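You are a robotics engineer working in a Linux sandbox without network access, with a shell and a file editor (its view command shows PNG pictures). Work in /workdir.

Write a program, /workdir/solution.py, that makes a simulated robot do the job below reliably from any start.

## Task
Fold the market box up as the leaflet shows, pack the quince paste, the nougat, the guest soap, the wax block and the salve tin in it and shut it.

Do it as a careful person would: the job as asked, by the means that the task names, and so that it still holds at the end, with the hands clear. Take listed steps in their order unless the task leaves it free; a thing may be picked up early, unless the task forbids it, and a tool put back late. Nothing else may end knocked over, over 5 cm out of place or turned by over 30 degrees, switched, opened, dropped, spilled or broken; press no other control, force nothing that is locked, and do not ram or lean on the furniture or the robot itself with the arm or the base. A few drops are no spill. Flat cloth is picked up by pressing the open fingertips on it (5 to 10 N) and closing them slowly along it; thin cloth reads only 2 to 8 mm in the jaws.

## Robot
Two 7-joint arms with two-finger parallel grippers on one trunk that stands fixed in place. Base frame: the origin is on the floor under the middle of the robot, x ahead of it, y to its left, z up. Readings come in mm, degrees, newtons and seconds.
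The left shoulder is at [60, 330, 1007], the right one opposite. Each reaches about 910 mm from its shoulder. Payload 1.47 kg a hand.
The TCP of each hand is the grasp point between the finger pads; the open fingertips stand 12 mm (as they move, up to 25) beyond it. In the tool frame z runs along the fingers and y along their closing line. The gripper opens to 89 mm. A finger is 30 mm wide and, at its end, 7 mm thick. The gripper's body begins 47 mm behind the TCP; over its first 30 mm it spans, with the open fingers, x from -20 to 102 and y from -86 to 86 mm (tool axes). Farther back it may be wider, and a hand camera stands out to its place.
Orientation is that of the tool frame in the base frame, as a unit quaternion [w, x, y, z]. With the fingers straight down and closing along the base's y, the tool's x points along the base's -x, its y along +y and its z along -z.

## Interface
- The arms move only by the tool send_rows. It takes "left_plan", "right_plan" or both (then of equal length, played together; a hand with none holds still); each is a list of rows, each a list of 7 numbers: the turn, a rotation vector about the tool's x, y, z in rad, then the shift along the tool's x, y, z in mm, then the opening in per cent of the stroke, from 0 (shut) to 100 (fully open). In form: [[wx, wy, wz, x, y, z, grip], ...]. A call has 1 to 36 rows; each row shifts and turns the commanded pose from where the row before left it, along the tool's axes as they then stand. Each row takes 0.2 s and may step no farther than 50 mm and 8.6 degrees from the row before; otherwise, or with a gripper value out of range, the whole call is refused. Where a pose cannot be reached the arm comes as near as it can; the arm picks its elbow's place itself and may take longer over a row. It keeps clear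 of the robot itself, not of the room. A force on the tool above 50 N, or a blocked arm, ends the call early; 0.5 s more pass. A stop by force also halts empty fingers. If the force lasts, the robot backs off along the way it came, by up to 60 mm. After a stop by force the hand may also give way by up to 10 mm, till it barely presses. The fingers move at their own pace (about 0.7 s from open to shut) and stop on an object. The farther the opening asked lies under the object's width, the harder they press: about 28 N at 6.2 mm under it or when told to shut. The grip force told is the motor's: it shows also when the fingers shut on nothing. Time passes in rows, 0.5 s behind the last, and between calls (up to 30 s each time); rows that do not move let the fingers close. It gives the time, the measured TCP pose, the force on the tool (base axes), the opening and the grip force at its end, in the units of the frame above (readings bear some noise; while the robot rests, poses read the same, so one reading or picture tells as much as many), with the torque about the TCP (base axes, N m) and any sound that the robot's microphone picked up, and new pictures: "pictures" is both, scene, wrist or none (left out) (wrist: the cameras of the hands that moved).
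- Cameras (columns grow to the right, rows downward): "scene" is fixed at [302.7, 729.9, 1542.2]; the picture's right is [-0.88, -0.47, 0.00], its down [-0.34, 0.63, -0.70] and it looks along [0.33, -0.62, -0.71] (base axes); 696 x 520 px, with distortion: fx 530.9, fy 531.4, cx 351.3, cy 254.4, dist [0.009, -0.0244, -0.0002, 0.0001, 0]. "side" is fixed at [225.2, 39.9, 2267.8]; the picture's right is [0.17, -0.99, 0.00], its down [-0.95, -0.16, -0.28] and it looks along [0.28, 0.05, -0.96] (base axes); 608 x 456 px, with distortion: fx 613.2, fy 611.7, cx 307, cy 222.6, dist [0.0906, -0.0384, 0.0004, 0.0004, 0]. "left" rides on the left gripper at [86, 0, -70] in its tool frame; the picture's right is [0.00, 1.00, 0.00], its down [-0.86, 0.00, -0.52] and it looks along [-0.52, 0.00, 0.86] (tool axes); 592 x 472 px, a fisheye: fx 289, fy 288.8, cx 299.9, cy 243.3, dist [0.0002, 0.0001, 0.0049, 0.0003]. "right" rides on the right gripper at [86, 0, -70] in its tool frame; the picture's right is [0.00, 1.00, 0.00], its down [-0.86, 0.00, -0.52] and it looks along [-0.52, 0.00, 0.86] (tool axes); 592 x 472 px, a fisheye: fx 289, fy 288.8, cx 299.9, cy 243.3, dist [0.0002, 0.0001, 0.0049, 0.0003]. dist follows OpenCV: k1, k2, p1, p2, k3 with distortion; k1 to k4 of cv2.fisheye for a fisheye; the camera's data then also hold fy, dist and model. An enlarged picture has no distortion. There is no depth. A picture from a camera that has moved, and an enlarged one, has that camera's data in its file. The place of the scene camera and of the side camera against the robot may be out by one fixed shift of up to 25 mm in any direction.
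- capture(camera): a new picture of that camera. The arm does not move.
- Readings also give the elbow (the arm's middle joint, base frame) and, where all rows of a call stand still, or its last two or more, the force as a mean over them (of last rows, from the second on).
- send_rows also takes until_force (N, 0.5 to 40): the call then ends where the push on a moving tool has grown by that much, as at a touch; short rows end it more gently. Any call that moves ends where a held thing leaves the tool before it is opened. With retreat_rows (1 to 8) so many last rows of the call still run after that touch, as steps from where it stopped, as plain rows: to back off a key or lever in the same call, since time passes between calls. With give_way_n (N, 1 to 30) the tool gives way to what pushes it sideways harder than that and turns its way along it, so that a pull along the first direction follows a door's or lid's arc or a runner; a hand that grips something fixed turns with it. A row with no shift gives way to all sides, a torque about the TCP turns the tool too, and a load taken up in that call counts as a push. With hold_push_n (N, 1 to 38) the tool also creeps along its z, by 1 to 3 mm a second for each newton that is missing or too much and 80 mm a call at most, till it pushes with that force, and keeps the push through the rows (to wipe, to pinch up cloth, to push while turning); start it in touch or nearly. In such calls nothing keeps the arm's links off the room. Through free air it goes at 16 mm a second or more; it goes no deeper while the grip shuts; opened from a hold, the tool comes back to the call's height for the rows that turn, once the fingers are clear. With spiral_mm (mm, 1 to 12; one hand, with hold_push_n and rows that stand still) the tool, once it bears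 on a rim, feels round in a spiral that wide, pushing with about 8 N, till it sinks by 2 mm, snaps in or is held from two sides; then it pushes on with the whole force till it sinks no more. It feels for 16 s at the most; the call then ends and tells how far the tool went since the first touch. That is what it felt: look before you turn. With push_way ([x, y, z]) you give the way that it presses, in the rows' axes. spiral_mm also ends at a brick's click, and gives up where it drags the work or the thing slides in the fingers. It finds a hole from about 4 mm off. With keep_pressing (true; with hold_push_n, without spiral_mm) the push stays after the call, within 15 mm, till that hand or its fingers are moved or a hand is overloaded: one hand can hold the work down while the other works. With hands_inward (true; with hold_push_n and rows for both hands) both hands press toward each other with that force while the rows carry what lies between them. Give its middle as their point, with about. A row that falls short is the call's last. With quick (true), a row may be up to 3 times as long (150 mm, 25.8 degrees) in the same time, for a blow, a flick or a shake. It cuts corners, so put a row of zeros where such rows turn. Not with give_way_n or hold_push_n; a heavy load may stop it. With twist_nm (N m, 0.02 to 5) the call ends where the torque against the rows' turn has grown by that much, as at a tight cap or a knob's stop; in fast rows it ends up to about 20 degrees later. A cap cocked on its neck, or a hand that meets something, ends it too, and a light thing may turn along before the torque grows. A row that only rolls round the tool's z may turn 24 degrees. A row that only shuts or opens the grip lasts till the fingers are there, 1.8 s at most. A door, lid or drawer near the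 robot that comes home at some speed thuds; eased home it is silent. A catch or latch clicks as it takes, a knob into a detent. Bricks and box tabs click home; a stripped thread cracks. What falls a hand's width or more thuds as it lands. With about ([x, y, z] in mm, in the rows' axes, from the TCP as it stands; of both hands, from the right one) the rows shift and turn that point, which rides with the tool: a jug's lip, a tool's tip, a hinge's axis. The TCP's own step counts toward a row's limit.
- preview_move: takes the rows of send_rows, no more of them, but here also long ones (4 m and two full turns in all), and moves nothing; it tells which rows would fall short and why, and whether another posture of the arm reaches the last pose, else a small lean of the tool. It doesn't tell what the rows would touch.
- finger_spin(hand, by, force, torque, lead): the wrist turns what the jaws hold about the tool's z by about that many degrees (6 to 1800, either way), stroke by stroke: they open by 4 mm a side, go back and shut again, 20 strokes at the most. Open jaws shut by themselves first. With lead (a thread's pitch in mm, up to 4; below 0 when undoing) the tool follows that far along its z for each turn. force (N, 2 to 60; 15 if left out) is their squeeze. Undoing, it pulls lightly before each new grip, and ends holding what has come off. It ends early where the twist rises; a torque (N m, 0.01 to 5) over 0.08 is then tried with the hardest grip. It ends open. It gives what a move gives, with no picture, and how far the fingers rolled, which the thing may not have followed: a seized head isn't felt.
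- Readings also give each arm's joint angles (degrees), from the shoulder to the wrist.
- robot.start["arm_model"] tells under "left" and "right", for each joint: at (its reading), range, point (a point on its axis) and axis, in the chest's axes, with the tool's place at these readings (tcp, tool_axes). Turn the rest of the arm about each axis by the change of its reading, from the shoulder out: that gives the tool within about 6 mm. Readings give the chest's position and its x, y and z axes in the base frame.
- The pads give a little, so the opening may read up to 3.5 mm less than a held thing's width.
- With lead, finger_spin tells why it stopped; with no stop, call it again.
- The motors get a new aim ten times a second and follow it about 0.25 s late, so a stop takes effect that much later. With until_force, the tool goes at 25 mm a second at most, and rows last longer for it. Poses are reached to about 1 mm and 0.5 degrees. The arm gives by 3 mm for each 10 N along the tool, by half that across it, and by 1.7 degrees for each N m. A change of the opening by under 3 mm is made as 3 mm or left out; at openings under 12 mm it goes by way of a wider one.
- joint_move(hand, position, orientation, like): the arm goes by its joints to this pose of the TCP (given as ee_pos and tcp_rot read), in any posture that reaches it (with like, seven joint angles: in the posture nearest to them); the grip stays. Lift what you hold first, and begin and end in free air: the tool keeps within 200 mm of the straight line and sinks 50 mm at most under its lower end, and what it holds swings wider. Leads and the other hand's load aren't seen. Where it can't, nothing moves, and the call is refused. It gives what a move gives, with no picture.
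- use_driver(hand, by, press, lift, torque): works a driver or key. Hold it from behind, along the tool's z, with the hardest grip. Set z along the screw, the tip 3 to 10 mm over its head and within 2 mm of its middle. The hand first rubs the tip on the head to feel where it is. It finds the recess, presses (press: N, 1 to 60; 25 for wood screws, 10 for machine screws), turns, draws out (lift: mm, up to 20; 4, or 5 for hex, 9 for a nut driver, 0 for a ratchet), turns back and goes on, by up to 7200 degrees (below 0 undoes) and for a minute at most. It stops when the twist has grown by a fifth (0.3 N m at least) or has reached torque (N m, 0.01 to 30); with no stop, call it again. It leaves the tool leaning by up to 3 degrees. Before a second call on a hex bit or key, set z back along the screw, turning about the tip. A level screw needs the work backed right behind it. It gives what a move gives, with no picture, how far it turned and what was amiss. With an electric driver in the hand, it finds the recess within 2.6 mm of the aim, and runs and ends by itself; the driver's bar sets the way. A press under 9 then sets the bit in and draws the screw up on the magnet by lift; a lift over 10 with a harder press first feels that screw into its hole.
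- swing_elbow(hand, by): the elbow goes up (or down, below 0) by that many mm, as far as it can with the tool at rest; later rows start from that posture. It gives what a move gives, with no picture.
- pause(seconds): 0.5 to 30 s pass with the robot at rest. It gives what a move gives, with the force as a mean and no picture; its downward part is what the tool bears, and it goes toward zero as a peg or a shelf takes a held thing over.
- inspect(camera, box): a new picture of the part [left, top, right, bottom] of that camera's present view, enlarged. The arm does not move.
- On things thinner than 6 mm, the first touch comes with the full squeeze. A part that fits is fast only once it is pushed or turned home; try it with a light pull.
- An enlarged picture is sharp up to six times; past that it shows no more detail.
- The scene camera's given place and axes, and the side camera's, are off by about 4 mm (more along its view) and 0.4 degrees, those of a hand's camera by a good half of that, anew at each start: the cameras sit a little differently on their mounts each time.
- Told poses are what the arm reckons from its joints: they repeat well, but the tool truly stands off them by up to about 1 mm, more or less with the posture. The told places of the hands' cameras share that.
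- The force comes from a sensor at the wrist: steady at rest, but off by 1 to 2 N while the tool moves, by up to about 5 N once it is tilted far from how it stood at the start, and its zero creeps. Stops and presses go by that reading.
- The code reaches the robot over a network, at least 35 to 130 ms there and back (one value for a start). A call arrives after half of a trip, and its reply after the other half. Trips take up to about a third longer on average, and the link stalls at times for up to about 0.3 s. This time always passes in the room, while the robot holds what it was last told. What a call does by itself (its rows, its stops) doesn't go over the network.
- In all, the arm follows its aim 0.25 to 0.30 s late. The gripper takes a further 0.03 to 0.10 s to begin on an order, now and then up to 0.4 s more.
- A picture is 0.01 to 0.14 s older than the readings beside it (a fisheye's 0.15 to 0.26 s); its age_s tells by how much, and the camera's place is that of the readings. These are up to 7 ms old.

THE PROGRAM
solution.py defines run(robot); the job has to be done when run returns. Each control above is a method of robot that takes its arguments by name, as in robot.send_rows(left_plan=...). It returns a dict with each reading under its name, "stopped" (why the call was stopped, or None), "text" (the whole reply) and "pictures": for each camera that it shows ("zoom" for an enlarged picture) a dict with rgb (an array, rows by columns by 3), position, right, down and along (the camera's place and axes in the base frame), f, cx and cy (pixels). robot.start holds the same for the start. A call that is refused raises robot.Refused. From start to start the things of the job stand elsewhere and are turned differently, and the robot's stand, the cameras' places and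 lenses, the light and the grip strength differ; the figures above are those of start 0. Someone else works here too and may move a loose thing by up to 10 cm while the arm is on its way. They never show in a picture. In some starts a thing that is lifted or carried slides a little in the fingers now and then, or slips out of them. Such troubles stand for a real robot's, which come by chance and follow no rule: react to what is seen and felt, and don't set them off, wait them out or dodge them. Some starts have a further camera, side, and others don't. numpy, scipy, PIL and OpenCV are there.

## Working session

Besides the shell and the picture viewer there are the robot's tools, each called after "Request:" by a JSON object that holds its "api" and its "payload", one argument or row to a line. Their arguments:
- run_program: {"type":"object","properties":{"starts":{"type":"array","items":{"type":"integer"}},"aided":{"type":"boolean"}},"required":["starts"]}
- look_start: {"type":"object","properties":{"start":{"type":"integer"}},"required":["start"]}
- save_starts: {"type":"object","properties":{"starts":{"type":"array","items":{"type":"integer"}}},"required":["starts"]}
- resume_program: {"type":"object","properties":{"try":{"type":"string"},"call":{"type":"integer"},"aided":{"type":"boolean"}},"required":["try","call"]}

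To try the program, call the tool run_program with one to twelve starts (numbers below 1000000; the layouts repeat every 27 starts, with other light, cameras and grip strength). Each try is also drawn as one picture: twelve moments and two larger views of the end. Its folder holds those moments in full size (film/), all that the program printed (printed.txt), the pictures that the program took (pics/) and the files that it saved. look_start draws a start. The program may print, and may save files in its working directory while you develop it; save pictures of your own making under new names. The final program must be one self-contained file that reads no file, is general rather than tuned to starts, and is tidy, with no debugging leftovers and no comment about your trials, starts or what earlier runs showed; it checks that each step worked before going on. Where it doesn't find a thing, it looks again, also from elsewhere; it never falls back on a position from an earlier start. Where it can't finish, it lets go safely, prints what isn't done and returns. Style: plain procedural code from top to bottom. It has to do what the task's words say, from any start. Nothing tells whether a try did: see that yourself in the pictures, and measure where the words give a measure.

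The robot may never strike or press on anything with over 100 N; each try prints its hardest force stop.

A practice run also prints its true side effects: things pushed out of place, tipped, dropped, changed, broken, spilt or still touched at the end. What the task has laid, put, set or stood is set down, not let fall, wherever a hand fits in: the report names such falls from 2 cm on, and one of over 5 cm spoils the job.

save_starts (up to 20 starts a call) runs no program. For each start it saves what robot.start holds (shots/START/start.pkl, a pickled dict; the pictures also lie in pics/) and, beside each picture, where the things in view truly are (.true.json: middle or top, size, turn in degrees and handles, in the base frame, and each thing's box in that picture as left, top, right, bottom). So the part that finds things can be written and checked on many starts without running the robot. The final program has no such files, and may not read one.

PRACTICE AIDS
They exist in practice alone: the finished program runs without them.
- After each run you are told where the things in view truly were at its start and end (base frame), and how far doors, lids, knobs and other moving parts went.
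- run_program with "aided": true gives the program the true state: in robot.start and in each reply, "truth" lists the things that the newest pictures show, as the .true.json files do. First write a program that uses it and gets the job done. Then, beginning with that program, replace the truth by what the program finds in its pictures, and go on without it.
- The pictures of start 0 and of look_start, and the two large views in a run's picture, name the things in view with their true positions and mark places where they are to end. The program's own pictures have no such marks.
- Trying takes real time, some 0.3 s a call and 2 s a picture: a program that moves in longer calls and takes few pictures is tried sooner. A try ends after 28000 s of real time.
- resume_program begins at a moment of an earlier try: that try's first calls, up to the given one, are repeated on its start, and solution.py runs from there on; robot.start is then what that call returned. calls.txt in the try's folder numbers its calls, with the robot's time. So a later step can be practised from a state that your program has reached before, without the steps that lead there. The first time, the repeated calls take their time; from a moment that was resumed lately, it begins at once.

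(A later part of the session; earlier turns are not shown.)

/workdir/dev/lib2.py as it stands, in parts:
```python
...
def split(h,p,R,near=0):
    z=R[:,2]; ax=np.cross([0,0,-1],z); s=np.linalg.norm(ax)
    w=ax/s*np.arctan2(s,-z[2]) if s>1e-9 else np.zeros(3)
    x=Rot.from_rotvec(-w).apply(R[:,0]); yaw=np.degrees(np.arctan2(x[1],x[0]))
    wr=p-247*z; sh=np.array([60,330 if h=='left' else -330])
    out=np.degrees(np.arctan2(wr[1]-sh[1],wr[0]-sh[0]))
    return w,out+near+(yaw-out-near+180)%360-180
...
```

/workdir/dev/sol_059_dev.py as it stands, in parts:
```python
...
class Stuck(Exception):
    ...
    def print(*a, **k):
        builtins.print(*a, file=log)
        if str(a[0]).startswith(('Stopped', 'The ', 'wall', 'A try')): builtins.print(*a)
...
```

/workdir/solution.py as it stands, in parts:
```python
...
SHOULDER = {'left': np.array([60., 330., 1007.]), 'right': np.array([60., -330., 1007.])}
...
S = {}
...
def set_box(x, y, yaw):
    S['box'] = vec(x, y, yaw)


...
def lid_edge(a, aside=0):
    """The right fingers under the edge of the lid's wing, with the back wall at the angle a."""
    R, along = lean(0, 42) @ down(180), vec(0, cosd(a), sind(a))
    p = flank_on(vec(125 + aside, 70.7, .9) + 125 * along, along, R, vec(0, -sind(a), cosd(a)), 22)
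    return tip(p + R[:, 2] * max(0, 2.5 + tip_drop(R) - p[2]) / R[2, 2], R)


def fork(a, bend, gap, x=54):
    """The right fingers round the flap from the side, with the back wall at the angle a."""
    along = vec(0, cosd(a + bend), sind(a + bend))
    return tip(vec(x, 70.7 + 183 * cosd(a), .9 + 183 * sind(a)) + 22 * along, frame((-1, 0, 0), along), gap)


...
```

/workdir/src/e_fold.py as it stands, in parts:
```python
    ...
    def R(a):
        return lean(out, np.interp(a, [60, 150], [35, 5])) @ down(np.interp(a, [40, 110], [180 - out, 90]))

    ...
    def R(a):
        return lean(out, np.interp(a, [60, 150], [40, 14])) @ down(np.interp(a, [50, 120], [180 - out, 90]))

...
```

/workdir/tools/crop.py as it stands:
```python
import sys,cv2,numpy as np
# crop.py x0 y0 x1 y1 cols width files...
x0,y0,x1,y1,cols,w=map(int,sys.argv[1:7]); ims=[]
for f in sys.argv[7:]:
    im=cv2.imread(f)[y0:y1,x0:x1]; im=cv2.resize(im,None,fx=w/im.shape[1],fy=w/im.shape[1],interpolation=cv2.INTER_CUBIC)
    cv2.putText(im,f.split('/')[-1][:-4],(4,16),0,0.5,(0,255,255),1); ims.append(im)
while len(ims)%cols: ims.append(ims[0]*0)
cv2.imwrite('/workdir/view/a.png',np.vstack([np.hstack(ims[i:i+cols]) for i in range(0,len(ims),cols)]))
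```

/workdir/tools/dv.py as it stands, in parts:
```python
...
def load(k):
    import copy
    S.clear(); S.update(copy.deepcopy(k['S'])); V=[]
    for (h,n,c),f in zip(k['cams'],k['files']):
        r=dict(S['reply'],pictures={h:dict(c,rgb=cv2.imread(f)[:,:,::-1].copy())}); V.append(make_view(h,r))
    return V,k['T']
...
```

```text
truly, at the start (base frame, mm): market box middle [675.0, 152.0, 741.0], turned 41.0 degrees; quince paste middle [539.0, -154.0, 750.0], turned -1.0 degrees; market box inside top [674.0, 153.0, 742.0], turned 41.0 degrees; nougat middle [671.0, -293.0, 750.0], turned -161.0 degrees; guest soap middle [830.0, -161.0, 750.0], turned 70.0 degrees; wax block middle [555.0, 451.0, 750.0], turned -24.0 degrees; salve tin middle [670.0, 522.0, 750.0], turned 84.0 degrees; market box lid flap middle [493.0, 358.0, 741.0], turned to 0.0 degrees (shut 90.0, open 0.0); market box lid middle [551.0, 293.0, 741.0], turned to -0.0 degrees (shut 90.0, open 0.0); market box left lid wing middle [472.0, 228.0, 741.0], turned to 0.0 degrees (shut 90.0, open 0.0); market box right lid wing middle [625.0, 363.0, 741.0], turned to 0.0 degrees (shut 90.0, open 0.0); market box back wall middle [611.0, 224.0, 741.0], turned to -0.0 degrees (shut 90.0, open 0.0); market box left back ear middle [528.0, 150.0, 741.0], turned to 0.0 degrees (shut 90.0, open 0.0); market box right back ear middle [695.0, 298.0, 741.0], turned to 0.0 degrees (shut 90.0, open 0.0); market box left side middle [591.0, 79.0, 741.0], turned to -0.0 degrees (shut 90.0, open 0.0); market box right side middle [758.0, 226.0, 741.0], turned to -0.0 degrees (shut 90.0, open 0.0)
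truly, at the end (base frame, mm): market box middle [578.0, -17.0, 741.0], turned 0.0 degrees; quince paste middle [617.0, -46.0, 752.0], turned -179.0 degrees; market box inside top [578.0, -15.0, 742.0], turned 0.0 degrees; nougat middle [541.0, -49.0, 752.0], turned 2.0 degrees; guest soap middle [580.0, 12.0, 752.0], turned -91.0 degrees; wax block middle [529.0, 9.0, 752.0], turned -61.0 degrees; salve tin middle [631.0, 6.0, 752.0], turned 73.0 degrees; market box left front ear middle [520.0, -85.0, 766.0], turned to 89.6 degrees (shut 90.0, open 0.0); market box wall top middle [577.0, -85.0, 792.0], turned to 84.0 degrees (shut 90.0, open 0.0); market box front wall middle [577.0, -88.0, 767.0], turned to 89.5 degrees (shut 90.0, open 0.0); market box inner wall middle [577.0, -82.0, 767.0], turned to 95.1 degrees (shut 90.0, open 0.0); market box lid flap middle [577.0, -78.0, 769.0], turned to 86.8 degrees (shut 90.0, open 0.0); market box left back ear middle [519.0, 51.0, 766.0], turned to 89.5 degrees (shut 90.0, open 0.0); market box back wall middle [578.0, 55.0, 767.0], turned to 87.6 degrees (shut 90.0, open 0.0); market box right front ear middle [635.0, -85.0, 767.0], turned to 89.6 degrees (shut 90.0, open 0.0); market box left side middle [491.0, -17.0, 767.0], turned to 90.1 degrees (shut 90.0, open 0.0)
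truly, parts that move: market box lid flap turns from 90 (shut) to 0 (open) degrees: 0 at the start, 0 to 103.3 on the way, 86.8 at the end; market box lid turns from 90 (shut) to 0 (open) degrees: -0 at the start, -0.7 to 93 on the way, 93 at the end; market box left lid wing turns from 90 (shut) to 0 (open) degrees: 0 at the start, -0.1 to 172 on the way, 92.3 at the end; market box right lid wing turns from 90 (shut) to 0 (open) degrees: 0 at the start, 0 to 172 on the way, 92.3 at the end; market box back wall turns from 90 (shut) to 0 (open) degrees: -0 at the start, -1.8 to 90.5 on the way, 87.6 at the end; market box left back ear turns from 90 (shut) to 0 (open) degrees: 0 at the start, -4.4 to 171.8 on the way, 89.5 at the end; market box right back ear turns from 90 (shut) to 0 (open) degrees: 0 at the start, -2.4 to 172 on the way, 89.6 at the end; market box left side turns from 90 (shut) to 0 (open) degrees: -0 at the start, -0.1 to 138.4 on the way, 90.1 at the end
The box is folded, packed and shut.

start 225: the program ran to its end; ended at 579 s after 343 calls; force stops 0; side effects: none; picture: runs/088_start225/film.png
truly, at the start (base frame, mm): market box middle [629.0, 61.0, 741.0], turned 12.0 degrees; quince paste middle [844.0, -217.0, 750.0], turned -97.0 degrees; market box inside top [628.0, 62.0, 742.0], turned 12.0 degrees; nougat middle [632.0, -215.0, 750.0], turned 166.0 degrees; guest soap middle [761.0, -254.0, 750.0], turned 81.0 degrees; wax block middle [677.0, 453.0, 750.0], turned 51.0 degrees; salve tin middle [782.0, 305.0, 750.0], turned 178.0 degrees; market box left back ear middle [500.0, 131.0, 741.0], turned to 0.0 degrees (shut 90.0, open 0.0); market box left lid wing middle [490.0, 226.0, 741.0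], turned to 0.0 degrees (shut 90.0, open 0.0); market box left side middle [519.0, 37.0, 741.0], turned to -0.0 degrees (shut 90.0, open 0.0); market box lid middle [589.0, 244.0, 741.0], turned to -0.0 degrees (shut 90.0, open 0.0); market box back wall middle [609.0, 154.0, 741.0], turned to -0.0 degrees (shut 90.0, open 0.0); market box left front ear middle [540.0, -58.0, 741.0], turned to -0.0 degrees (shut 90.0, open 0.0); market box lid flap middle [571.0, 329.0, 741.0], turned to 0.0 degrees (shut 90.0, open 0.0); market box inner wall middle [660.0, -88.0, 741.0], turned to -0.0 degrees (shut 90.0, open 0.0); market box wall top middle [655.0, -61.0, 741.0], turned to -0.0 degrees (shut 90.0, open 0.0)
truly, at the end (base frame, mm): market box middle [624.0, -18.0, 741.0], turned 0.0 degrees; quince paste middle [662.0, -45.0, 752.0], turned 0.0 degrees; market box inside top [624.0, -16.0, 742.0], turned 0.0 degrees; nougat middle [586.0, -48.0, 752.0], turned 5.0 degrees; guest soap middle [626.0, 13.0, 752.0], turned -91.0 degrees; wax block middle [570.0, 9.0, 752.0], turned 59.0 degrees; salve tin middle [675.0, 6.0, 752.0], turned 147.0 degrees; market box left front ear middle [567.0, -86.0, 766.0], turned to 89.6 degrees (shut 90.0, open 0.0); market box wall top middle [624.0, -86.0, 792.0], turned to 84.1 degrees (shut 90.0, open 0.0); market box front wall middle [624.0, -89.0, 767.0], turned to 89.5 degrees (shut 90.0, open 0.0); market box inner wall middle [624.0, -82.0, 767.0], turned to 95.0 degrees (shut 90.0, open 0.0); market box left back ear middle [565.0, 50.0, 766.0], turned to 90.1 degrees (shut 90.0, open 0.0); market box lid flap middle [624.0, -79.0, 770.0], turned to 87.9 degrees (shut 90.0, open 0.0); market box left side middle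 [537.0, -18.0, 767.0], turned to 90.0 degrees (shut 90.0, open 0.0); market box left lid wing middle [542.0, -15.0, 772.0], turned to 92.3 degrees (shut 90.0, open 0.0); market box back wall middle [623.0, 54.0, 767.0], turned to 88.4 degrees (shut 90.0, open 0.0)
truly, parts that move: market box left back ear turns from 90 (shut) to 0 (open) degrees: 0 at the start, -2.9 to 170.5 on the way, 90.1 at the end; market box left lid wing turns from 90 (shut) to 0 (open) degrees: 0 at the start, -0.2 to 172 on the way, 92.3 at the end; market box left side turns from 90 (shut) to 0 (open) degrees: -0 at the start, -3.7 to 137.4 on the way, 90 at the end; market box lid turns from 90 (shut) to 0 (open) degrees: -0 at the start, -0.8 to 92 on the way, 92 at the end; market box back wall turns from 90 (shut) to 0 (open) degrees: -0 at the start, -1.7 to 90.5 on the way, 88.4 at the end; market box left front ear turns from 90 (shut) to 0 (open) degrees: -0 at the start, -3 to 171.4 on the way, 89.6 at the end; market box lid flap turns from 90 (shut) to 0 (open) degrees: 0 at the start, 0 to 104.5 on the way, 87.9 at the end; market box inner wall turns from 90 (shut) to 0 (open) degrees: -0 at the start, -0 to 108.2 on the way, 95 at the end
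The box is folded, packed and shut.

start 226: the program ran to its end; ended at 493 s after 281 calls; force stops 0; side effects: none; picture: runs/088_start226/film.png
truly, at the start (base frame, mm): market box middle [639.0, -112.0, 741.0], turned -3.0 degrees; quince paste middle [496.0, -286.0, 750.0], turned -117.0 degrees; market box inside top [640.0, -110.0, 742.0], turned -3.0 degrees; nougat middle [603.0, -422.0, 750.0], turned 12.0 degrees; guest soap middle [598.0, -340.0, 750.0], turned -175.0 degrees; wax block middle [639.0, 272.0, 750.0], turned -41.0 degrees; salve tin middle [524.0, 319.0, 750.0], turned 171.0 degrees; market box left lid wing middle [550.0, 85.0, 741.0], turned to 0.0 degrees (shut 90.0, open 0.0); market box left back ear middle [534.0, -10.0, 741.0], turned to 0.0 degrees (shut 90.0, open 0.0); market box inner wall middle [630.0, -263.0, 741.0], turned to -0.0 degrees (shut 90.0, open 0.0); market box wall top middle [632.0, -236.0, 741.0], turned to -0.0 degrees (shut 90.0, open 0.0); market box left front ear middle [522.0, -202.0, 741.0], turned to -0.0 degrees (shut 90.0, open 0.0); market box lid middle [651.0, 75.0, 741.0], turned to 0.0 degrees (shut 90.0, open 0.0); market box front wall middle [634.0, -208.0, 741.0], turned to -0.0 degrees (shut 90.0, open 0.0); market box lid flap middle [656.0, 162.0, 741.0], turned to 0.0 degrees (shut 90.0, open 0.0); market box left side middle [528.0, -105.0, 741.0], turned to -0.0 degrees (shut 90.0, open 0.0)
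truly, at the end (base frame, mm): market box middle [580.0, -17.0, 741.0], turned 0.0 degrees; quince paste middle [618.0, -47.0, 752.0], turned -1.0 degrees; market box inside top [580.0, -16.0, 742.0], turned 0.0 degrees; nougat middle [540.0, -49.0, 752.0], turned -178.0 degrees; guest soap middle [581.0, 11.0, 752.0], turned 90.0 degrees; wax block middle [528.0, 8.0, 752.0], turned -61.0 degrees; salve tin middle [633.0, 6.0, 752.0], turned 172.0 degrees; market box left front ear middle [523.0, -85.0, 766.0], turned to 89.6 degrees (shut 90.0, open 0.0); market box wall top middle [580.0, -85.0, 792.0], turned to 84.1 degrees (shut 90.0, open 0.0); market box front wall middle [580.0, -88.0, 767.0], turned to 89.5 degrees (shut 90.0, open 0.0); market box inner wall middle [580.0, -82.0, 767.0], turned to 95.1 degrees (shut 90.0, open 0.0); market box lid flap middle [580.0, -78.0, 771.0], turned to 87.6 degrees (shut 90.0, open 0.0); market box left back ear middle [521.0, 51.0, 766.0], turned to 89.5 degrees (shut 90.0, open 0.0); market box back wall middle [580.0, 54.0, 767.0], turned to 87.6 degrees (shut 90.0, open 0.0); market box right front ear middle [637.0, -85.0, 767.0], turned to 89.6 degrees (shut 90.0, open 0.0); market box left lid wing middle [498.0, -14.0, 773.0], turned to 92.1 degrees (shut 90.0, open 0.0)
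truly, parts that move: market box left lid wing turns from 90 (shut) to 0 (open) degrees: 0 at the start, -0.2 to 172 on the way, 92.1 at the end; market box left back ear turns from 90 (shut) to 0 (open) degrees: 0 at the start, -3.6 to 170.4 on the way, 89.5 at the end; market box inner wall turns from 90 (shut) to 0 (open) degrees: -0 at the start, -0 to 107.7 on the way, 95.1 at the end; market box wall top turns from 90 (shut) to 0 (open) degrees: -0 at the start, -0.1 to 100.2 on the way, 84.1 at the end; market box left front ear turns from 90 (shut) to 0 (open) degrees: -0 at the start, -3.6 to 170.3 on the way, 89.6 at the end; market box lid turns from 90 (shut) to 0 (open) degrees: 0 at the start, -0.6 to 92.1 on the way, 92.1 at the end; market box front wall turns from 90 (shut) to 0 (open) degrees: -0 at the start, -0.8 to 91 on the way, 89.5 at the end; market box lid flap turns from 90 (shut) to 0 (open) degrees: 0 at the start, 0 to 104.5 on the way, 87.6 at the end
The box is folded, packed and shut.

start 227: the program ran to its end; ended at 499 s after 298 calls; force stops 0; side effects: none; picture: runs/088_start227/film.png
truly, at the start (base frame, mm): market box middle [490.0, -111.0, 741.0], turned 12.0 degrees; quince paste middle [719.0, -424.0, 750.0], turned -180.0 degrees; market box inside top [490.0, -109.0, 742.0], turned 12.0 degrees; nougat middle [677.0, -297.0, 750.0], turned 27.0 degrees; guest soap middle [630.0, -427.0, 750.0], turned -119.0 degrees; wax block middle [499.0, 371.0, 750.0], turned -34.0 degrees; salve tin middle [502.0, 265.0, 750.0], turned -16.0 degrees; market box inner wall middle [522.0, -259.0, 741.0], turned to -0.0 degrees (shut 90.0, open 0.0); market box wall top middle [516.0, -232.0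, 741.0], turned to -0.0 degrees (shut 90.0, open 0.0); market box front wall middle [510.0, -205.0, 741.0], turned to -0.0 degrees (shut 90.0, open 0.0); market box right front ear middle [619.0, -182.0, 741.0], turned to -0.0 degrees (shut 90.0, open 0.0); market box left front ear middle [401.0, -229.0, 741.0], turned to -0.0 degrees (shut 90.0, open 0.0); market box left lid wing middle [351.0, 55.0, 741.0], turned to 0.0 degrees (shut 90.0, open 0.0); market box lid middle [451.0, 73.0, 741.0], turned to -0.0 degrees (shut 90.0, open 0.0); market box left back ear middle [361.0, -41.0, 741.0], turned to 0.0 degrees (shut 90.0, open 0.0); market box back wall middle [470.0, -17.0, 741.0], turned to -0.0 degrees (shut 90.0, open 0.0)
truly, at the end (base frame, mm): market box middle [477.0, -15.0, 741.0], turned 0.0 degrees; market box inside top [477.0, -13.0, 742.0], turned 0.0 degrees; nougat middle [439.0, -45.0, 752.0], turned 180.0 degrees; guest soap middle [478.0, 16.0, 752.0], turned 90.0 degrees; wax block middle [423.0, 12.0, 752.0], turned -60.0 degrees; salve tin middle [528.0, 10.0, 752.0], turned -3.0 degrees; market box wall top middle [476.0, -83.0, 792.0], turned to 85.1 degrees (shut 90.0, open 0.0); market box left front ear middle [420.0, -83.0, 766.0], turned to 89.6 degrees (shut 90.0, open 0.0); market box front wall middle [476.0, -86.0, 767.0], turned to 89.5 degrees (shut 90.0, open 0.0); market box inner wall middle [476.0, -80.0, 767.0], turned to 94.1 degrees (shut 90.0, open 0.0); market box lid flap middle [477.0, -76.0, 770.0], turned to 87.2 degrees (shut 90.0, open 0.0); market box right front ear middle [534.0, -83.0, 767.0], turned to 89.6 degrees (shut 90.0, open 0.0); market box back wall middle [477.0, 57.0, 767.0], turned to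 87.6 degrees (shut 90.0, open 0.0); market box left back ear middle [418.0, 53.0, 766.0], turned to 89.5 degrees (shut 90.0, open 0.0); market box right back ear middle [536.0, 53.0, 767.0], turned to 89.6 degrees (shut 90.0, open 0.0); market box lid middle [477.0, -8.0, 792.0], turned to 92.5 degrees (shut 90.0, open 0.0)
truly, parts that move: market box inner wall turns from 90 (shut) to 0 (open) degrees: -0 at the start, -0 to 107.3 on the way, 94.1 at the end; market box wall top turns from 90 (shut) to 0 (open) degrees: -0 at the start, -0 to 100 on the way, 85.1 at the end; market box front wall turns from 90 (shut) to 0 (open) degrees: -0 at the start, -0.7 to 90.9 on the way, 89.5 at the end; market box right front ear turns from 90 (shut) to 0 (open) degrees: -0 at the start, -6.3 to 168.3 on the way, 89.6 at the end; market box left front ear turns from 90 (shut) to 0 (open) degrees: -0 at the start, -18.3 to 170.3 on the way, 89.6 at the end; market box left lid wing turns from 90 (shut) to 0 (open) degrees: 0 at the start, 0 to 171.9 on the way, 92.2 at the end; market box lid turns from 90 (shut) to 0 (open) degrees: -0 at the start, -0.7 to 92.5 on the way, 92.5 at the end; market box left back ear turns from 90 (shut) to 0 (open) degrees: 0 at the start, -6.9 to 169 on the way, 89.5 at the end
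The box is folded, packed and shut.

start 228: the program ran to its end; ended at 566 s after 338 calls; force stops 0; side effects: none; picture: runs/088_start228/film.png
truly, at the start (base frame, mm): market box middle [653.0, 74.0, 741.0], turned 31.0 degrees; quince paste middle [563.0, -210.0, 750.0], turned 101.0 degrees; market box inside top [652.0, 75.0, 742.0], turned 31.0 degrees; nougat middle [693.0, -190.0, 750.0], turned 17.0 degrees; guest soap middle [697.0, -341.0, 750.0], turned 135.0 degrees; wax block middle [899.0, 391.0, 750.0], turned 7.0 degrees; salve tin middle [586.0, 478.0, 750.0], turned 147.0 degrees; market box lid flap middle [511.0, 309.0, 741.0], turned to 0.0 degrees (shut 90.0, open 0.0); market box left lid wing middle [467.0, 185.0, 741.0], turned to 0.0 degrees (shut 90.0, open 0.0); market box lid middle [556.0, 234.0, 741.0], turned to -0.0 degrees (shut 90.0, open 0.0); market box left back ear middle [508.0, 98.0, 741.0], turned to 0.0 degrees (shut 90.0, open 0.0); market box back wall middle [603.0, 156.0, 741.0], turned to -0.0 degrees (shut 90.0, open 0.0); market box right lid wing middle [641.0, 289.0, 741.0], turned to 0.0 degrees (shut 90.0, open 0.0); market box left front ear middle [607.0, -67.0, 741.0], turned to -0.0 degrees (shut 90.0, open 0.0); market box right back ear middle [699.0, 213.0, 741.0], turned to 0.0 degrees (shut 90.0, open 0.0); market box left side middle [557.0, 16.0, 741.0], turned to 0.0 degrees (shut 90.0, open 0.0)
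truly, at the end (base frame, mm): market box middle [633.0, -16.0, 741.0], turned -1.0 degrees; quince paste middle [669.0, -46.0, 752.0], turned 178.0 degrees; market box inside top [633.0, -15.0, 742.0], turned -1.0 degrees; nougat middle [594.0, -47.0, 752.0], turned -178.0 degrees; guest soap middle [633.0, 13.0, 752.0], turned -91.0 degrees; wax block middle [579.0, 10.0, 752.0], turned -1.0 degrees; salve tin middle [685.0, 6.0, 752.0], turned 134.0 degrees; market box left front ear middle [575.0, -84.0, 766.0], turned to 89.6 degrees (shut 90.0, open 0.0); market box wall top middle [632.0, -84.0, 792.0], turned to 84.4 degrees (shut 90.0, open 0.0); market box front wall middle [632.0, -87.0, 767.0], turned to 89.5 degrees (shut 90.0, open 0.0); market box left back ear middle [575.0, 52.0, 766.0], turned to 90.1 degrees (shut 90.0, open 0.0); market box inner wall middle [632.0, -81.0, 767.0], turned to 94.7 degrees (shut 90.0, open 0.0); market box lid flap middle [632.0, -78.0, 769.0], turned to 88.3 degrees (shut 90.0, open 0.0); market box left side middle [546.0, -15.0, 767.0], turned to 90.0 degrees (shut 90.0, open 0.0); market box left lid wing middle [551.0, -13.0, 772.0], turned to 92.6 degrees (shut 90.0, open 0.0); market box back wall middle [633.0, 55.0, 767.0], turned to 88.8 degrees (shut 90.0, open 0.0)
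truly, parts that move: market box lid flap turns from 90 (shut) to 0 (open) degrees: 0 at the start, 0 to 105.4 on the way, 88.3 at the end; market box left lid wing turns from 90 (shut) to 0 (open) degrees: 0 at the start, 0 to 172 on the way, 92.6 at the end; market box lid turns from 90 (shut) to 0 (open) degrees: -0 at the start, -0.7 to 91.7 on the way, 91.7 at the end; market box left back ear turns from 90 (shut) to 0 (open) degrees: 0 at the start, -4.4 to 170.5 on the way, 90.1 at the end; market box back wall turns from 90 (shut) to 0 (open) degrees: -0 at the start, -1.8 to 90.5 on the way, 88.8 at the end; market box right lid wing turns from 90 (shut) to 0 (open) degrees: 0 at the start, -0.1 to 172 on the way, 92.5 at the end; market box left front ear turns from 90 (shut) to 0 (open) degrees: -0 at the start, -4.5 to 169.2 on the way, 89.6 at the end; market box right back ear turns from 90 (shut) to 0 (open) degrees: 0 at the start, -6.8 to 168.4 on the way, 89.5 at the end
The box is folded, packed and shut.

start 229: the program ran to its end; ended at 499 s after 288 calls; force stops 0; side effects: none; picture: runs/088_start229/film.png
truly, at the start (base frame, mm): market box middle [608.0, 203.0, 741.0], turned -160.0 degrees; quince paste middle [596.0, -115.0, 750.0], turned -62.0 degrees; market box inside top [609.0, 201.0, 742.0], turned -160.0 degrees; nougat middle [637.0, -267.0, 750.0], turned -175.0 degrees; guest soap middle [739.0, -149.0, 750.0], turned 56.0 degrees; wax block middle [731.0, 423.0, 750.0], turned -2.0 degrees; salve tin middle [575.0, 580.0, 750.0], turned 56.0 degrees; market box inner wall middle [556.0, 345.0, 741.0], turned to -0.0 degrees (shut 90.0, open 0.0); market box wall top middle [565.0, 319.0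, 741.0], turned to -0.0 degrees (shut 90.0, open 0.0); market box front wall middle [575.0, 293.0, 741.0], turned to -0.0 degrees (shut 90.0, open 0.0); market box right front ear middle [470.0, 255.0, 741.0], turned to -0.0 degrees (shut 90.0, open 0.0); market box left front ear middle [679.0, 332.0, 741.0], turned to -0.0 degrees (shut 90.0, open 0.0); market box right lid wing middle [579.0, -11.0, 741.0], turned to 0.0 degrees (shut 90.0, open 0.0); market box right side middle [503.0, 164.0, 741.0], turned to 0.0 degrees (shut 90.0, open 0.0); market box left side middle [713.0, 241.0, 741.0], turned to -0.0 degrees (shut 90.0, open 0.0); market box right back ear middle [537.0, 75.0, 741.0], turned to 0.0 degrees (shut 90.0, open 0.0)
truly, at the end (base frame, mm): market box middle [577.0, -15.0, 741.0], turned -1.0 degrees; quince paste middle [615.0, -44.0, 752.0], turned 180.0 degrees; market box inside top [577.0, -13.0, 742.0], turned -1.0 degrees; nougat middle [538.0, -46.0, 752.0], turned 3.0 degrees; guest soap middle [578.0, 15.0, 752.0], turned -92.0 degrees; wax block middle [525.0, 11.0, 752.0], turned -1.0 degrees; salve tin middle [630.0, 7.0, 752.0], turned 26.0 degrees; market box left front ear middle [520.0, -82.0, 766.0], turned to 89.6 degrees (shut 90.0, open 0.0); market box wall top middle [577.0, -83.0, 792.0], turned to 84.3 degrees (shut 90.0, open 0.0); market box front wall middle [577.0, -86.0, 767.0], turned to 89.5 degrees (shut 90.0, open 0.0); market box inner wall middle [577.0, -79.0, 767.0], turned to 94.8 degrees (shut 90.0, open 0.0); market box lid flap middle [577.0, -76.0, 770.0], turned to 87.1 degrees (shut 90.0, open 0.0); market box left back ear middle [519.0, 54.0, 766.0], turned to 89.5 degrees (shut 90.0, open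 0.0); market box back wall middle [578.0, 57.0, 767.0], turned to 87.6 degrees (shut 90.0, open 0.0); market box right front ear middle [634.0, -83.0, 767.0], turned to 89.6 degrees (shut 90.0, open 0.0); market box left side middle [491.0, -14.0, 767.0], turned to 89.9 degrees (shut 90.0, open 0.0)
truly, parts that move: market box inner wall turns from 90 (shut) to 0 (open) degrees: -0 at the start, -0 to 108.3 on the way, 94.8 at the end; market box wall top turns from 90 (shut) to 0 (open) degrees: -0 at the start, -0.1 to 99.4 on the way, 84.3 at the end; market box front wall turns from 90 (shut) to 0 (open) degrees: -0 at the start, -0.7 to 91.1 on the way, 89.5 at the end; market box right front ear turns from 90 (shut) to 0 (open) degrees: -0 at the start, -6.7 to 168.9 on the way, 89.6 at the end; market box left front ear turns from 90 (shut) to 0 (open) degrees: -0 at the start, -5.1 to 171.8 on the way, 89.6 at the end; market box right lid wing turns from 90 (shut) to 0 (open) degrees: 0 at the start, -1 to 172 on the way, 92.5 at the end; market box right side turns from 90 (shut) to 0 (open) degrees: 0 at the start, 0 to 139.8 on the way, 88.9 at the end; market box left side turns from 90 (shut) to 0 (open) degrees: -0 at the start, -0.1 to 138.8 on the way, 89.9 at the end
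The box is folded, packed and shut.

start 230: the program ran to its end; ended at 505 s after 292 calls; force stops 0; side effects: none; picture: runs/088_start230/film.png
truly, at the start (base frame, mm): market box middle [589.0, 50.0, 741.0], turned -12.0 degrees; quince paste middle [669.0, -251.0, 750.0], turned -2.0 degrees; market box inside top [589.0, 51.0, 742.0], turned -12.0 degrees; nougat middle [545.0, -330.0, 750.0], turned -72.0 degrees; guest soap middle [769.0, -348.0, 750.0], turned -11.0 degrees; wax block middle [784.0, 370.0, 750.0], turned -107.0 degrees; salve tin middle [639.0, 387.0, 750.0], turned 86.0 degrees; market box left back ear middle [499.0, 166.0, 741.0], turned to 0.0 degrees (shut 90.0, open 0.0); market box left side middle [479.0, 73.0, 741.0], turned to -0.0 degrees (shut 90.0, open 0.0); market box left lid wing middle [529.0, 258.0, 741.0], turned to 0.0 degrees (shut 90.0, open 0.0); market box left front ear middle [460.0, -22.0, 741.0], turned to -0.0 degrees (shut 90.0, open 0.0); market box back wall middle [608.0, 144.0, 741.0], turned to -0.0 degrees (shut 90.0, open 0.0); market box inner wall middle [557.0, -99.0, 741.0], turned to -0.0 degrees (shut 90.0, open 0.0); market box lid middle [627.0, 233.0, 741.0], turned to 0.0 degrees (shut 90.0, open 0.0); market box wall top middle [563.0, -71.0, 741.0], turned to -0.0 degrees (shut 90.0, open 0.0); market box front wall middle [569.0, -44.0, 741.0], turned to -0.0 degrees (shut 90.0, open 0.0)
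truly, at the end (base frame, mm): market box middle [575.0, -13.0, 741.0], turned 0.0 degrees; quince paste middle [615.0, -41.0, 752.0], turned 180.0 degrees; market box inside top [575.0, -12.0, 742.0], turned 0.0 degrees; nougat middle [537.0, -40.0, 752.0], turned 179.0 degrees; guest soap middle [576.0, 17.0, 752.0], turned 89.0 degrees; wax block middle [521.0, 11.0, 752.0], turned -123.0 degrees; salve tin middle [627.0, 11.0, 752.0], turned 74.0 degrees; market box left front ear middle [519.0, -81.0, 766.0], turned to 89.6 degrees (shut 90.0, open 0.0); market box wall top middle [576.0, -81.0, 792.0], turned to 84.2 degrees (shut 90.0, open 0.0); market box front wall middle [576.0, -84.0, 767.0], turned to 89.5 degrees (shut 90.0, open 0.0); market box inner wall middle [576.0, -78.0, 767.0], turned to 95.0 degrees (shut 90.0, open 0.0); market box left back ear middle [516.0, 55.0, 766.0], turned to 89.5 degrees (shut 90.0, open 0.0); market box lid flap middle [576.0, -74.0, 771.0], turned to 87.3 degrees (shut 90.0, open 0.0); market box back wall middle [575.0, 59.0, 767.0], turned to 87.6 degrees (shut 90.0, open 0.0); market box right front ear middle [633.0, -81.0, 767.0], turned to 89.6 degrees (shut 90.0, open 0.0); market box left side middle [489.0, -14.0, 767.0], turned to 90.0 degrees (shut 90.0, open 0.0)
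truly, parts that move: market box left back ear turns from 90 (shut) to 0 (open) degrees: 0 at the start, -5.1 to 170.6 on the way, 89.5 at the end; market box left side turns from 90 (shut) to 0 (open) degrees: -0 at the start, -0 to 138.9 on the way, 90 at the end; market box left lid wing turns from 90 (shut) to 0 (open) degrees: 0 at the start, -0.1 to 172 on the way, 92.5 at the end; market box left front ear turns from 90 (shut) to 0 (open) degrees: -0 at the start, -5.1 to 169.3 on the way, 89.6 at the end; market box back wall turns from 90 (shut) to 0 (open) degrees: -0 at the start, -1.8 to 90.5 on the way, 87.6 at the end; market box inner wall turns from 90 (shut) to 0 (open) degrees: -0 at the start, -0.1 to 107.4 on the way, 95 at the end; market box lid turns from 90 (shut) to 0 (open) degrees: 0 at the start, -0.7 to 92.5 on the way, 92.5 at the end; market box wall top turns from 90 (shut) to 0 (open) degrees: -0 at the start, -0.2 to 100 on the way, 84.2 at the end
The box is folded, packed and shut.

start 231: the program ran to its end; ended at 517 s after 299 calls; force stops 0; side effects: none; picture: runs/088_start231/film.png
truly, at the start (base frame, mm): market box middle [636.0, 13.0, 741.0], turned -9.0 degrees; quince paste middle [613.0, -247.0, 750.0], turned -86.0 degrees; market box inside top [636.0, 15.0, 742.0], turned -9.0 degrees; nougat middle [833.0, -278.0, 750.0], turned -165.0 degrees; guest soap middle [782.0, -146.0, 750.0], turned -180.0 degrees; wax block middle [539.0, 431.0, 750.0], turned -140.0 degrees; salve tin middle [747.0, 363.0, 750.0], turned 43.0 degrees; market box left lid wing middle [566.0, 218.0, 741.0], turned to 0.0 degrees (shut 90.0, open 0.0); market box left back ear middle [541.0, 125.0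, 741.0], turned to 0.0 degrees (shut 90.0, open 0.0); market box left side middle [526.0, 31.0, 741.0], turned to -0.0 degrees (shut 90.0, open 0.0); market box lid middle [666.0, 198.0, 741.0], turned to 0.0 degrees (shut 90.0, open 0.0); market box back wall middle [651.0, 108.0, 741.0], turned to -0.0 degrees (shut 90.0, open 0.0); market box lid flap middle [680.0, 285.0, 741.0], turned to 0.0 degrees (shut 90.0, open 0.0); market box left front ear middle [511.0, -65.0, 741.0], turned to -0.0 degrees (shut 90.0, open 0.0)
truly, at the end (base frame, mm): market box middle [575.0, -14.0, 741.0], turned 1.0 degrees; quince paste middle [613.0, -42.0, 752.0], turned 1.0 degrees; market box inside top [575.0, -13.0, 742.0], turned 1.0 degrees; nougat middle [536.0, -47.0, 752.0], turned 3.0 degrees; guest soap middle [574.0, 16.0, 752.0], turned 91.0 degrees; wax block middle [521.0, 9.0, 752.0], turned -179.0 degrees; salve tin middle [625.0, 9.0, 752.0], turned 47.0 degrees; market box left front ear middle [519.0, -83.0, 766.0], turned to 89.6 degrees (shut 90.0, open 0.0); market box wall top middle [576.0, -82.0, 792.0], turned to 84.7 degrees (shut 90.0, open 0.0); market box front wall middle [576.0, -85.0, 767.0], turned to 89.5 degrees (shut 90.0, open 0.0); market box inner wall middle [576.0, -79.0, 767.0], turned to 94.4 degrees (shut 90.0, open 0.0); market box lid flap middle [576.0, -75.0, 771.0], turned to 87.3 degrees (shut 90.0, open 0.0); market box left back ear middle [515.0, 53.0, 766.0], turned to 89.5 degrees (shut 90.0, open 0.0); market box back wall middle [574.0, 57.0, 767.0], turned to 87.6 degrees (shut 90.0, open 0.0); market box right front ear middle [633.0, -81.0, 767.0], turned to 89.6 degrees (shut 90.0, open 0.0); market box left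 side middle [489.0, -16.0, 767.0], turned to 90.0 degrees (shut 90.0, open 0.0)
truly, parts that move: market box left lid wing turns from 90 (shut) to 0 (open) degrees: 0 at the start, -0.1 to 172 on the way, 91.9 at the end; market box left back ear turns from 90 (shut) to 0 (open) degrees: 0 at the start, -3.4 to 170 on the way, 89.5 at the end; market box left side turns from 90 (shut) to 0 (open) degrees: -0 at the start, -0 to 137.8 on the way, 90 at the end; market box lid turns from 90 (shut) to 0 (open) degrees: 0 at the start, -0.6 to 92.5 on the way, 92.5 at the end; market box back wall turns from 90 (shut) to 0 (open) degrees: -0 at the start, -1.8 to 90.5 on the way, 87.6 at the end; market box lid flap turns from 90 (shut) to 0 (open) degrees: 0 at the start, 0 to 103.5 on the way, 87.3 at the end; market box left front ear turns from 90 (shut) to 0 (open) degrees: -0 at the start, -3.4 to 170.2 on the way, 89.6 at the end; market box inner wall turns from 90 (shut) to 0 (open) degrees: -0 at the start, -0.3 to 107.9 on the way, 94.4 at the end
The box is folded, packed and shut.

start 263: the program ran to its end; ended at 333 s after 203 calls; force stops 0; side effects: none; picture: runs/088_start263/film.png
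truly, at the start (base frame, mm): market box middle [619.0, -78.0, 741.0], turned 4.0 degrees; quince paste middle [655.0, -290.0, 750.0], turned -158.0 degrees; market box inside top [619.0, -76.0, 742.0], turned 4.0 degrees; nougat middle [726.0, -388.0, 750.0], turned 97.0 degrees; guest soap middle [780.0, -294.0, 750.0], turned -112.0 degrees; wax block middle [674.0, 285.0, 750.0], turned 173.0 degrees; salve tin middle [833.0, 276.0, 750.0], turned 157.0 degrees
truly, at the end (base frame, mm): market box middle [490.0, 4.0, 741.0], turned -85.0 degrees; quince paste middle [618.0, -320.0, 750.0], turned -176.0 degrees; market box inside top [492.0, 4.0, 742.0], turned -85.0 degrees; nougat middle [726.0, -388.0, 750.0], turned 97.0 degrees; guest soap middle [780.0, -294.0, 750.0], turned -112.0 degrees; wax block middle [691.0, 390.0, 750.0], turned -169.0 degrees; salve tin middle [833.0, 276.0, 750.0], turned 157.0 degrees; market box left side middle [483.0, 90.0, 767.0], turned to 90.5 degrees (shut 90.0, open 0.0); market box right side middle [497.0, -82.0, 767.0], turned to 88.9 degrees (shut 90.0, open 0.0); market box right front ear middle [427.0, -58.0, 767.0], turned to 89.6 degrees (shut 90.0, open 0.0); market box left lid wing middle [656.0, 119.0, 802.0], turned to 1.1 degrees (shut 90.0, open 0.0); market box left front ear middle [418.0, 55.0, 766.0], turned to 89.6 degrees (shut 90.0, open 0.0); market box left back ear middle [552.0, 68.0, 766.0], turned to 91.3 degrees (shut 90.0, open 0.0); market box right back ear middle [563.0, -49.0, 767.0], turned to 88.4 degrees (shut 90.0, open 0.0); market box wall top middle [422.0, -1.0, 792.0], turned to 83.3 degrees (shut 90.0, open 0.0); market box right lid wing middle [672.0, -83.0, 802.0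], turned to 0.9 degrees (shut 90.0, open 0.0)
truly, parts that move: market box inner wall turns from 90 (shut) to 0 (open) degrees: -0 at the start, -0.2 to 107.6 on the way, 95.8 at the end; market box wall top turns from 90 (shut) to 0 (open) degrees: -0 at the start, -0.3 to 100.1 on the way, 83.3 at the end; market box lid flap turns from 90 (shut) to 0 (open) degrees: 0 at the start, 0 to 0 on the way, -0 at the end; market box front wall turns from 90 (shut) to 0 (open) degrees: -0 at the start, -0.7 to 91 on the way, 89.5 at the end; market box lid turns from 90 (shut) to 0 (open) degrees: 0 at the start, -0.6 to 4.3 on the way, -0.5 at the end; market box left front ear turns from 90 (shut) to 0 (open) degrees: -0 at the start, -13.8 to 171.6 on the way, 89.6 at the end; market box left side turns from 90 (shut) to 0 (open) degrees: -0 at the start, -1 to 137.4 on the way, 90.5 at the end; market box right lid wing turns from 90 (shut) to 0 (open) degrees: 0 at the start, 0 to 11.3 on the way, 0.9 at the end
A try was broken off: right hand out of reach, approached as far as the arm can: row 17 (row 17: the arm is stretched; short by 4.0 mm and 3.0 degrees).
A try was broken off: right hand out of reach, approached as far as the arm can: row 7 (row 7: the arm is stretched; short by 5.0 mm and 3.0 degrees).
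A try was broken off: right hand out of reach, approached as far as the arm can: row 7 (row 7: the arm is stretched; short by 4.0 mm and 3.0 degrees).
Stopped: the lid's flap does not stay in. Not done: folding the lid's flap, folding the lid's wings, setting the box back on the table, packing the goods, shutting the box.
```

```bash
cd /workdir; cmp solution.py bak/solution_v6.py && echo same; python3 - <<'E'
import importlib.util, numpy as np
sp=importlib.util.spec_from_file_location('s','solution.py'); m=importlib.util.module_from_spec(sp); sp.loader.exec_module(m)
m.S.update(table=740.)
for y in (-10,4,40,90):
  for yaw in (-85,-88,-90,-92):
    m.set_box(490,y,yaw); out=[]
    for a in (m.fork(30,0,50,150), m.fork(30,0,50), m.fork(38,96,5), m.fork(30,50,40,150), m.lid_edge(14,40)):
        out.append(round(np.linalg.norm(a[0]-247*a[1][:,2]-m.SHOULDER['right'])))
    print(y,yaw,out)
E
rm -rf __pycache__; ls runs/088_start227/pics/*_right.png | tail -6 | xargs -n1 basename | tr '\n' ' '; echo; ls runs/088_start222/pics/*.png | xargs -n1 basename | sed 's/.png//; s/_left/L/; s/_right/R/' | tr '\n' ' '
```

```text
same
-10 -85 [736, 725, 672, 720, 658]
-10 -88 [718, 709, 655, 701, 640]
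-10 -90 [705, 698, 645, 688, 628]
-10 -92 [692, 687, 633, 675, 616]
4 -85 [735, 725, 672, 718, 657]
4 -88 [716, 709, 656, 699, 640]
4 -90 [703, 698, 645, 686, 628]
4 -92 [690, 687, 633, 673, 616]
40 -85 [733, 728, 674, 716, 658]
40 -88 [713, 711, 657, 696, 640]
40 -90 [699, 699, 646, 682, 628]
40 -92 [686, 688, 634, 669, 615]
90 -85 [733, 734, 681, 716, 663]
90 -88 [712, 716, 663, 695, 644]
90 -90 [698, 704, 651, 680, 631]
90 -92 [683, 692, 639, 666, 618]
310_right.png 312_right.png 314_right.png 321_right.png 327_right.png 334_right.png 
000L 000R 000_scene 000_side 004L 005R 007L 008R 012L 013R 021L 022R 026L 027R 037L 038R 042L 043R 050L 051R 055L 056R 063L 064R 068L 069R 077L 078R 082L 083R 091L 092R 095L 096R 104L 105R 109L 110R 117L 119R 122L 123R 130L 131R 136L 137R 144L 145R 148L 149R 156L 157R 162L 163R 170L 171R 175L 176R 183L 184R 187L 188R 195L 196R 199L 200R 207L 208R 212L 214R 220L 221R 226L 227R 234L 235R 239L 240R 247L 248R 250L 251R 253L 254R 263L 274R 284L 290L 301R 309R 327R 332R 336L 337R 349R 359R 376L 377R 390L 391R 395R 401R 403R 409R 415R 418R 424R 429R 432L 434L 441L 446L 449L 458L 461L 468L 473L 476R 484R 489R 491R 493R 499R 506R 512L 513R 
```

View /workdir/runs/088_start222/film.png

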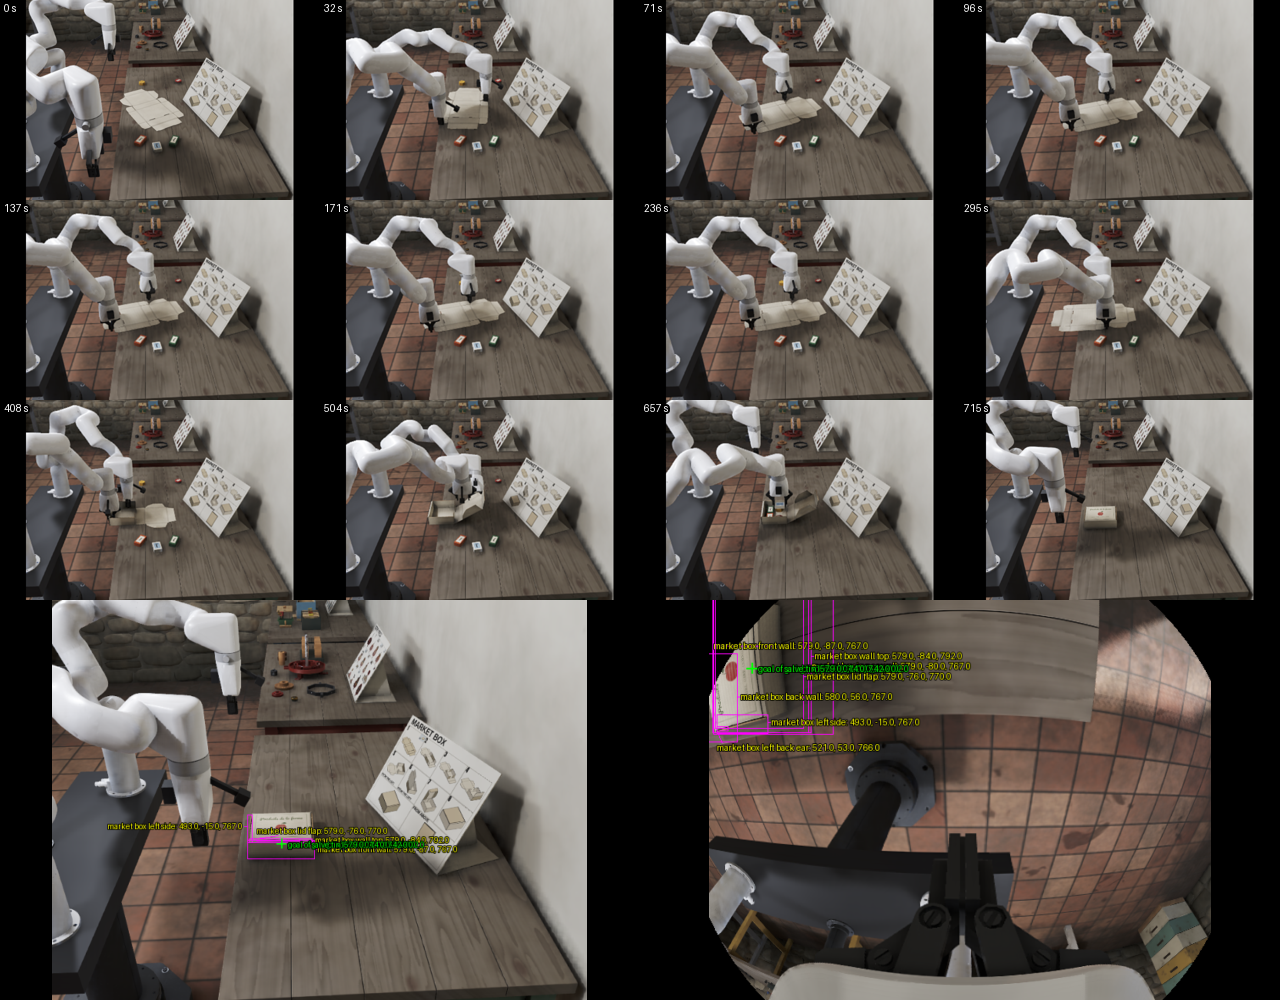

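```bash
cd /workdir && cat tools/dv.py | head -20; python3 - <<'E'
import json,glob,numpy as np
fs=sorted(glob.glob('runs/088_start222/pics/*_left.json')+glob.glob('runs/088_start222/pics/*_right.json'))
C=np.column_stack([[0,1,0],[-0.86,0,-0.52],[-0.52,0,0.86]]); u,_,v=np.linalg.svd(C); C=u@v
rows=[]
for f in fs:
    n=int(f.split('/')[-1][:3])
    if not 10<n<250: continue
    j=json.load(open(f)); A=np.column_stack([j['right'],j['down'],j['along']]); R=A@C.T
    t=np.array(j['position'])-R@[86,0,-70]+R[:,2]*24.9
    rows.append((n,f.split('_')[-1][0],np.round(t).astype(int).tolist(),round(np.degrees(np.arctan2(R[1,0],R[0,0])))))
for a,b in zip(rows[::2],rows[1::2]): print(a[0],'L',a[2],a[3],'R',b[2],b[3])
E
python3 tools/crop.py 100 0 500 330 1 400 runs/088_start227/pics/314_right.png
```

```text
import sys,pickle,json,glob,time,numpy as np,cv2
for f in sorted(glob.glob('/workdir/src/[a-e]_*.py')): exec(compile(open(f).read(),f,'exec'))
def truth(s):
    T={}
    for f in glob.glob(f'/workdir/shots/{s}/pics/*.true.json'):
        for t in json.load(open(f))['things']: T[t['name']]=t
    return T
def fresh():
    S.clear(); S.update({'table':740.,'table doubt':15,'mount':{h:np.zeros(6) for h in HANDS},'angles':{}})
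def start(s):
    fresh(); st=pickle.load(open(f'/workdir/shots/{s}/start.pkl','rb')); S['reply']=st
    return [make_view(h,st) for h in HANDS],truth(s)
def draw(view,names=PANELS,k=2):
    im=cv2.resize(view['rgb'][:,:,::-1],None,fx=k,fy=k,interpolation=cv2.INTER_CUBIC)
    cs,_=cv2.findContours(cv2.resize(view['clear'],None,fx=k,fy=k),0,1); cv2.drawContours(im,cs,-1,(255,0,0),1)
    ch=model_edges(view,S['angles'],names)
    if ch:
        for u in project(view,place_edges(ch,S['angles'],S['box'],S['table'])[0]): cv2.circle(im,tuple(np.round(((u+.5)*k-.5)*8).astype(int)),8,(0,0,255),-1,16,3)
    return im
def looks(run):
12 L [713, 258, 769] 27 R [625, -105, 768] 27
21 L [735, 195, 806] -9 R [469, -39, 810] -9
26 L [478, 234, 770] -5 R [696, -70, 771] -5
37 L [602, 201, 806] -71 R [420, -106, 810] -71
42 L [599, 228, 770] -66 R [438, -109, 771] 113
50 L [608, 209, 808] -72 R [417, -92, 810] 107
55 L [606, 226, 770] -71 R [422, -97, 770] 109
63 L [617, 204, 808] -74 R [416, -90, 811] 105
68 L [616, 225, 770] -72 R [423, -96, 771] 108
77 L [623, 198, 808] -76 R [416, -93, 811] 104
82 L [625, 217, 770] -74 R [424, -98, 771] 107
91 L [621, 201, 808] -75 R [418, -92, 810] 105
95 L [622, 216, 771] -73 R [422, -98, 771] 107
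104 L [622, 199, 808] -75 R [418, -94, 811] 105
109 L [624, 216, 769] -74 R [424, -99, 771] 107
117 L [622, 201, 808] -75 R [417, -91, 810] 105
122 L [623, 216, 770] -73 R [423, -98, 771] 106
130 L [632, 201, 809] -77 R [415, -84, 811] 102
136 L [632, 219, 769] -75 R [421, -91, 770] 105
144 L [630, 197, 808] -77 R [419, -90, 810] 103
148 L [633, 217, 769] -75 R [423, -93, 771] 105
156 L [633, 201, 807] -78 R [417, -84, 810] 102
162 L [635, 218, 769] -75 R [424, -91, 771] 105
170 L [636, 203, 808] -78 R [417, -80, 810] 102
175 L [638, 217, 770] -76 R [420, -87, 771] 104
183 L [637, 197, 807] -79 R [416, -81, 811] 101
187 L [639, 217, 771] -76 R [421, -88, 771] 103
195 L [646, 196, 808] -80 R [420, -81, 810] 101
199 L [647, 213, 771] -77 R [425, -86, 771] 102
207 L [642, 195, 808] -78 R [419, -83, 810] 101
212 L [644, 213, 770] -77 R [426, -90, 770] 103
220 L [636, 194, 808] -79 R [415, -86, 810] 101
226 L [638, 210, 770] -77 R [699, -55, 769] 103
234 L [607, 168, 807] -90 R [608, -87, 806] 90
239 L [616, 181, 769] -88 R [630, -91, 771] 93
247 L [607, 168, 808] -90 R [607, -86, 807] 90
```

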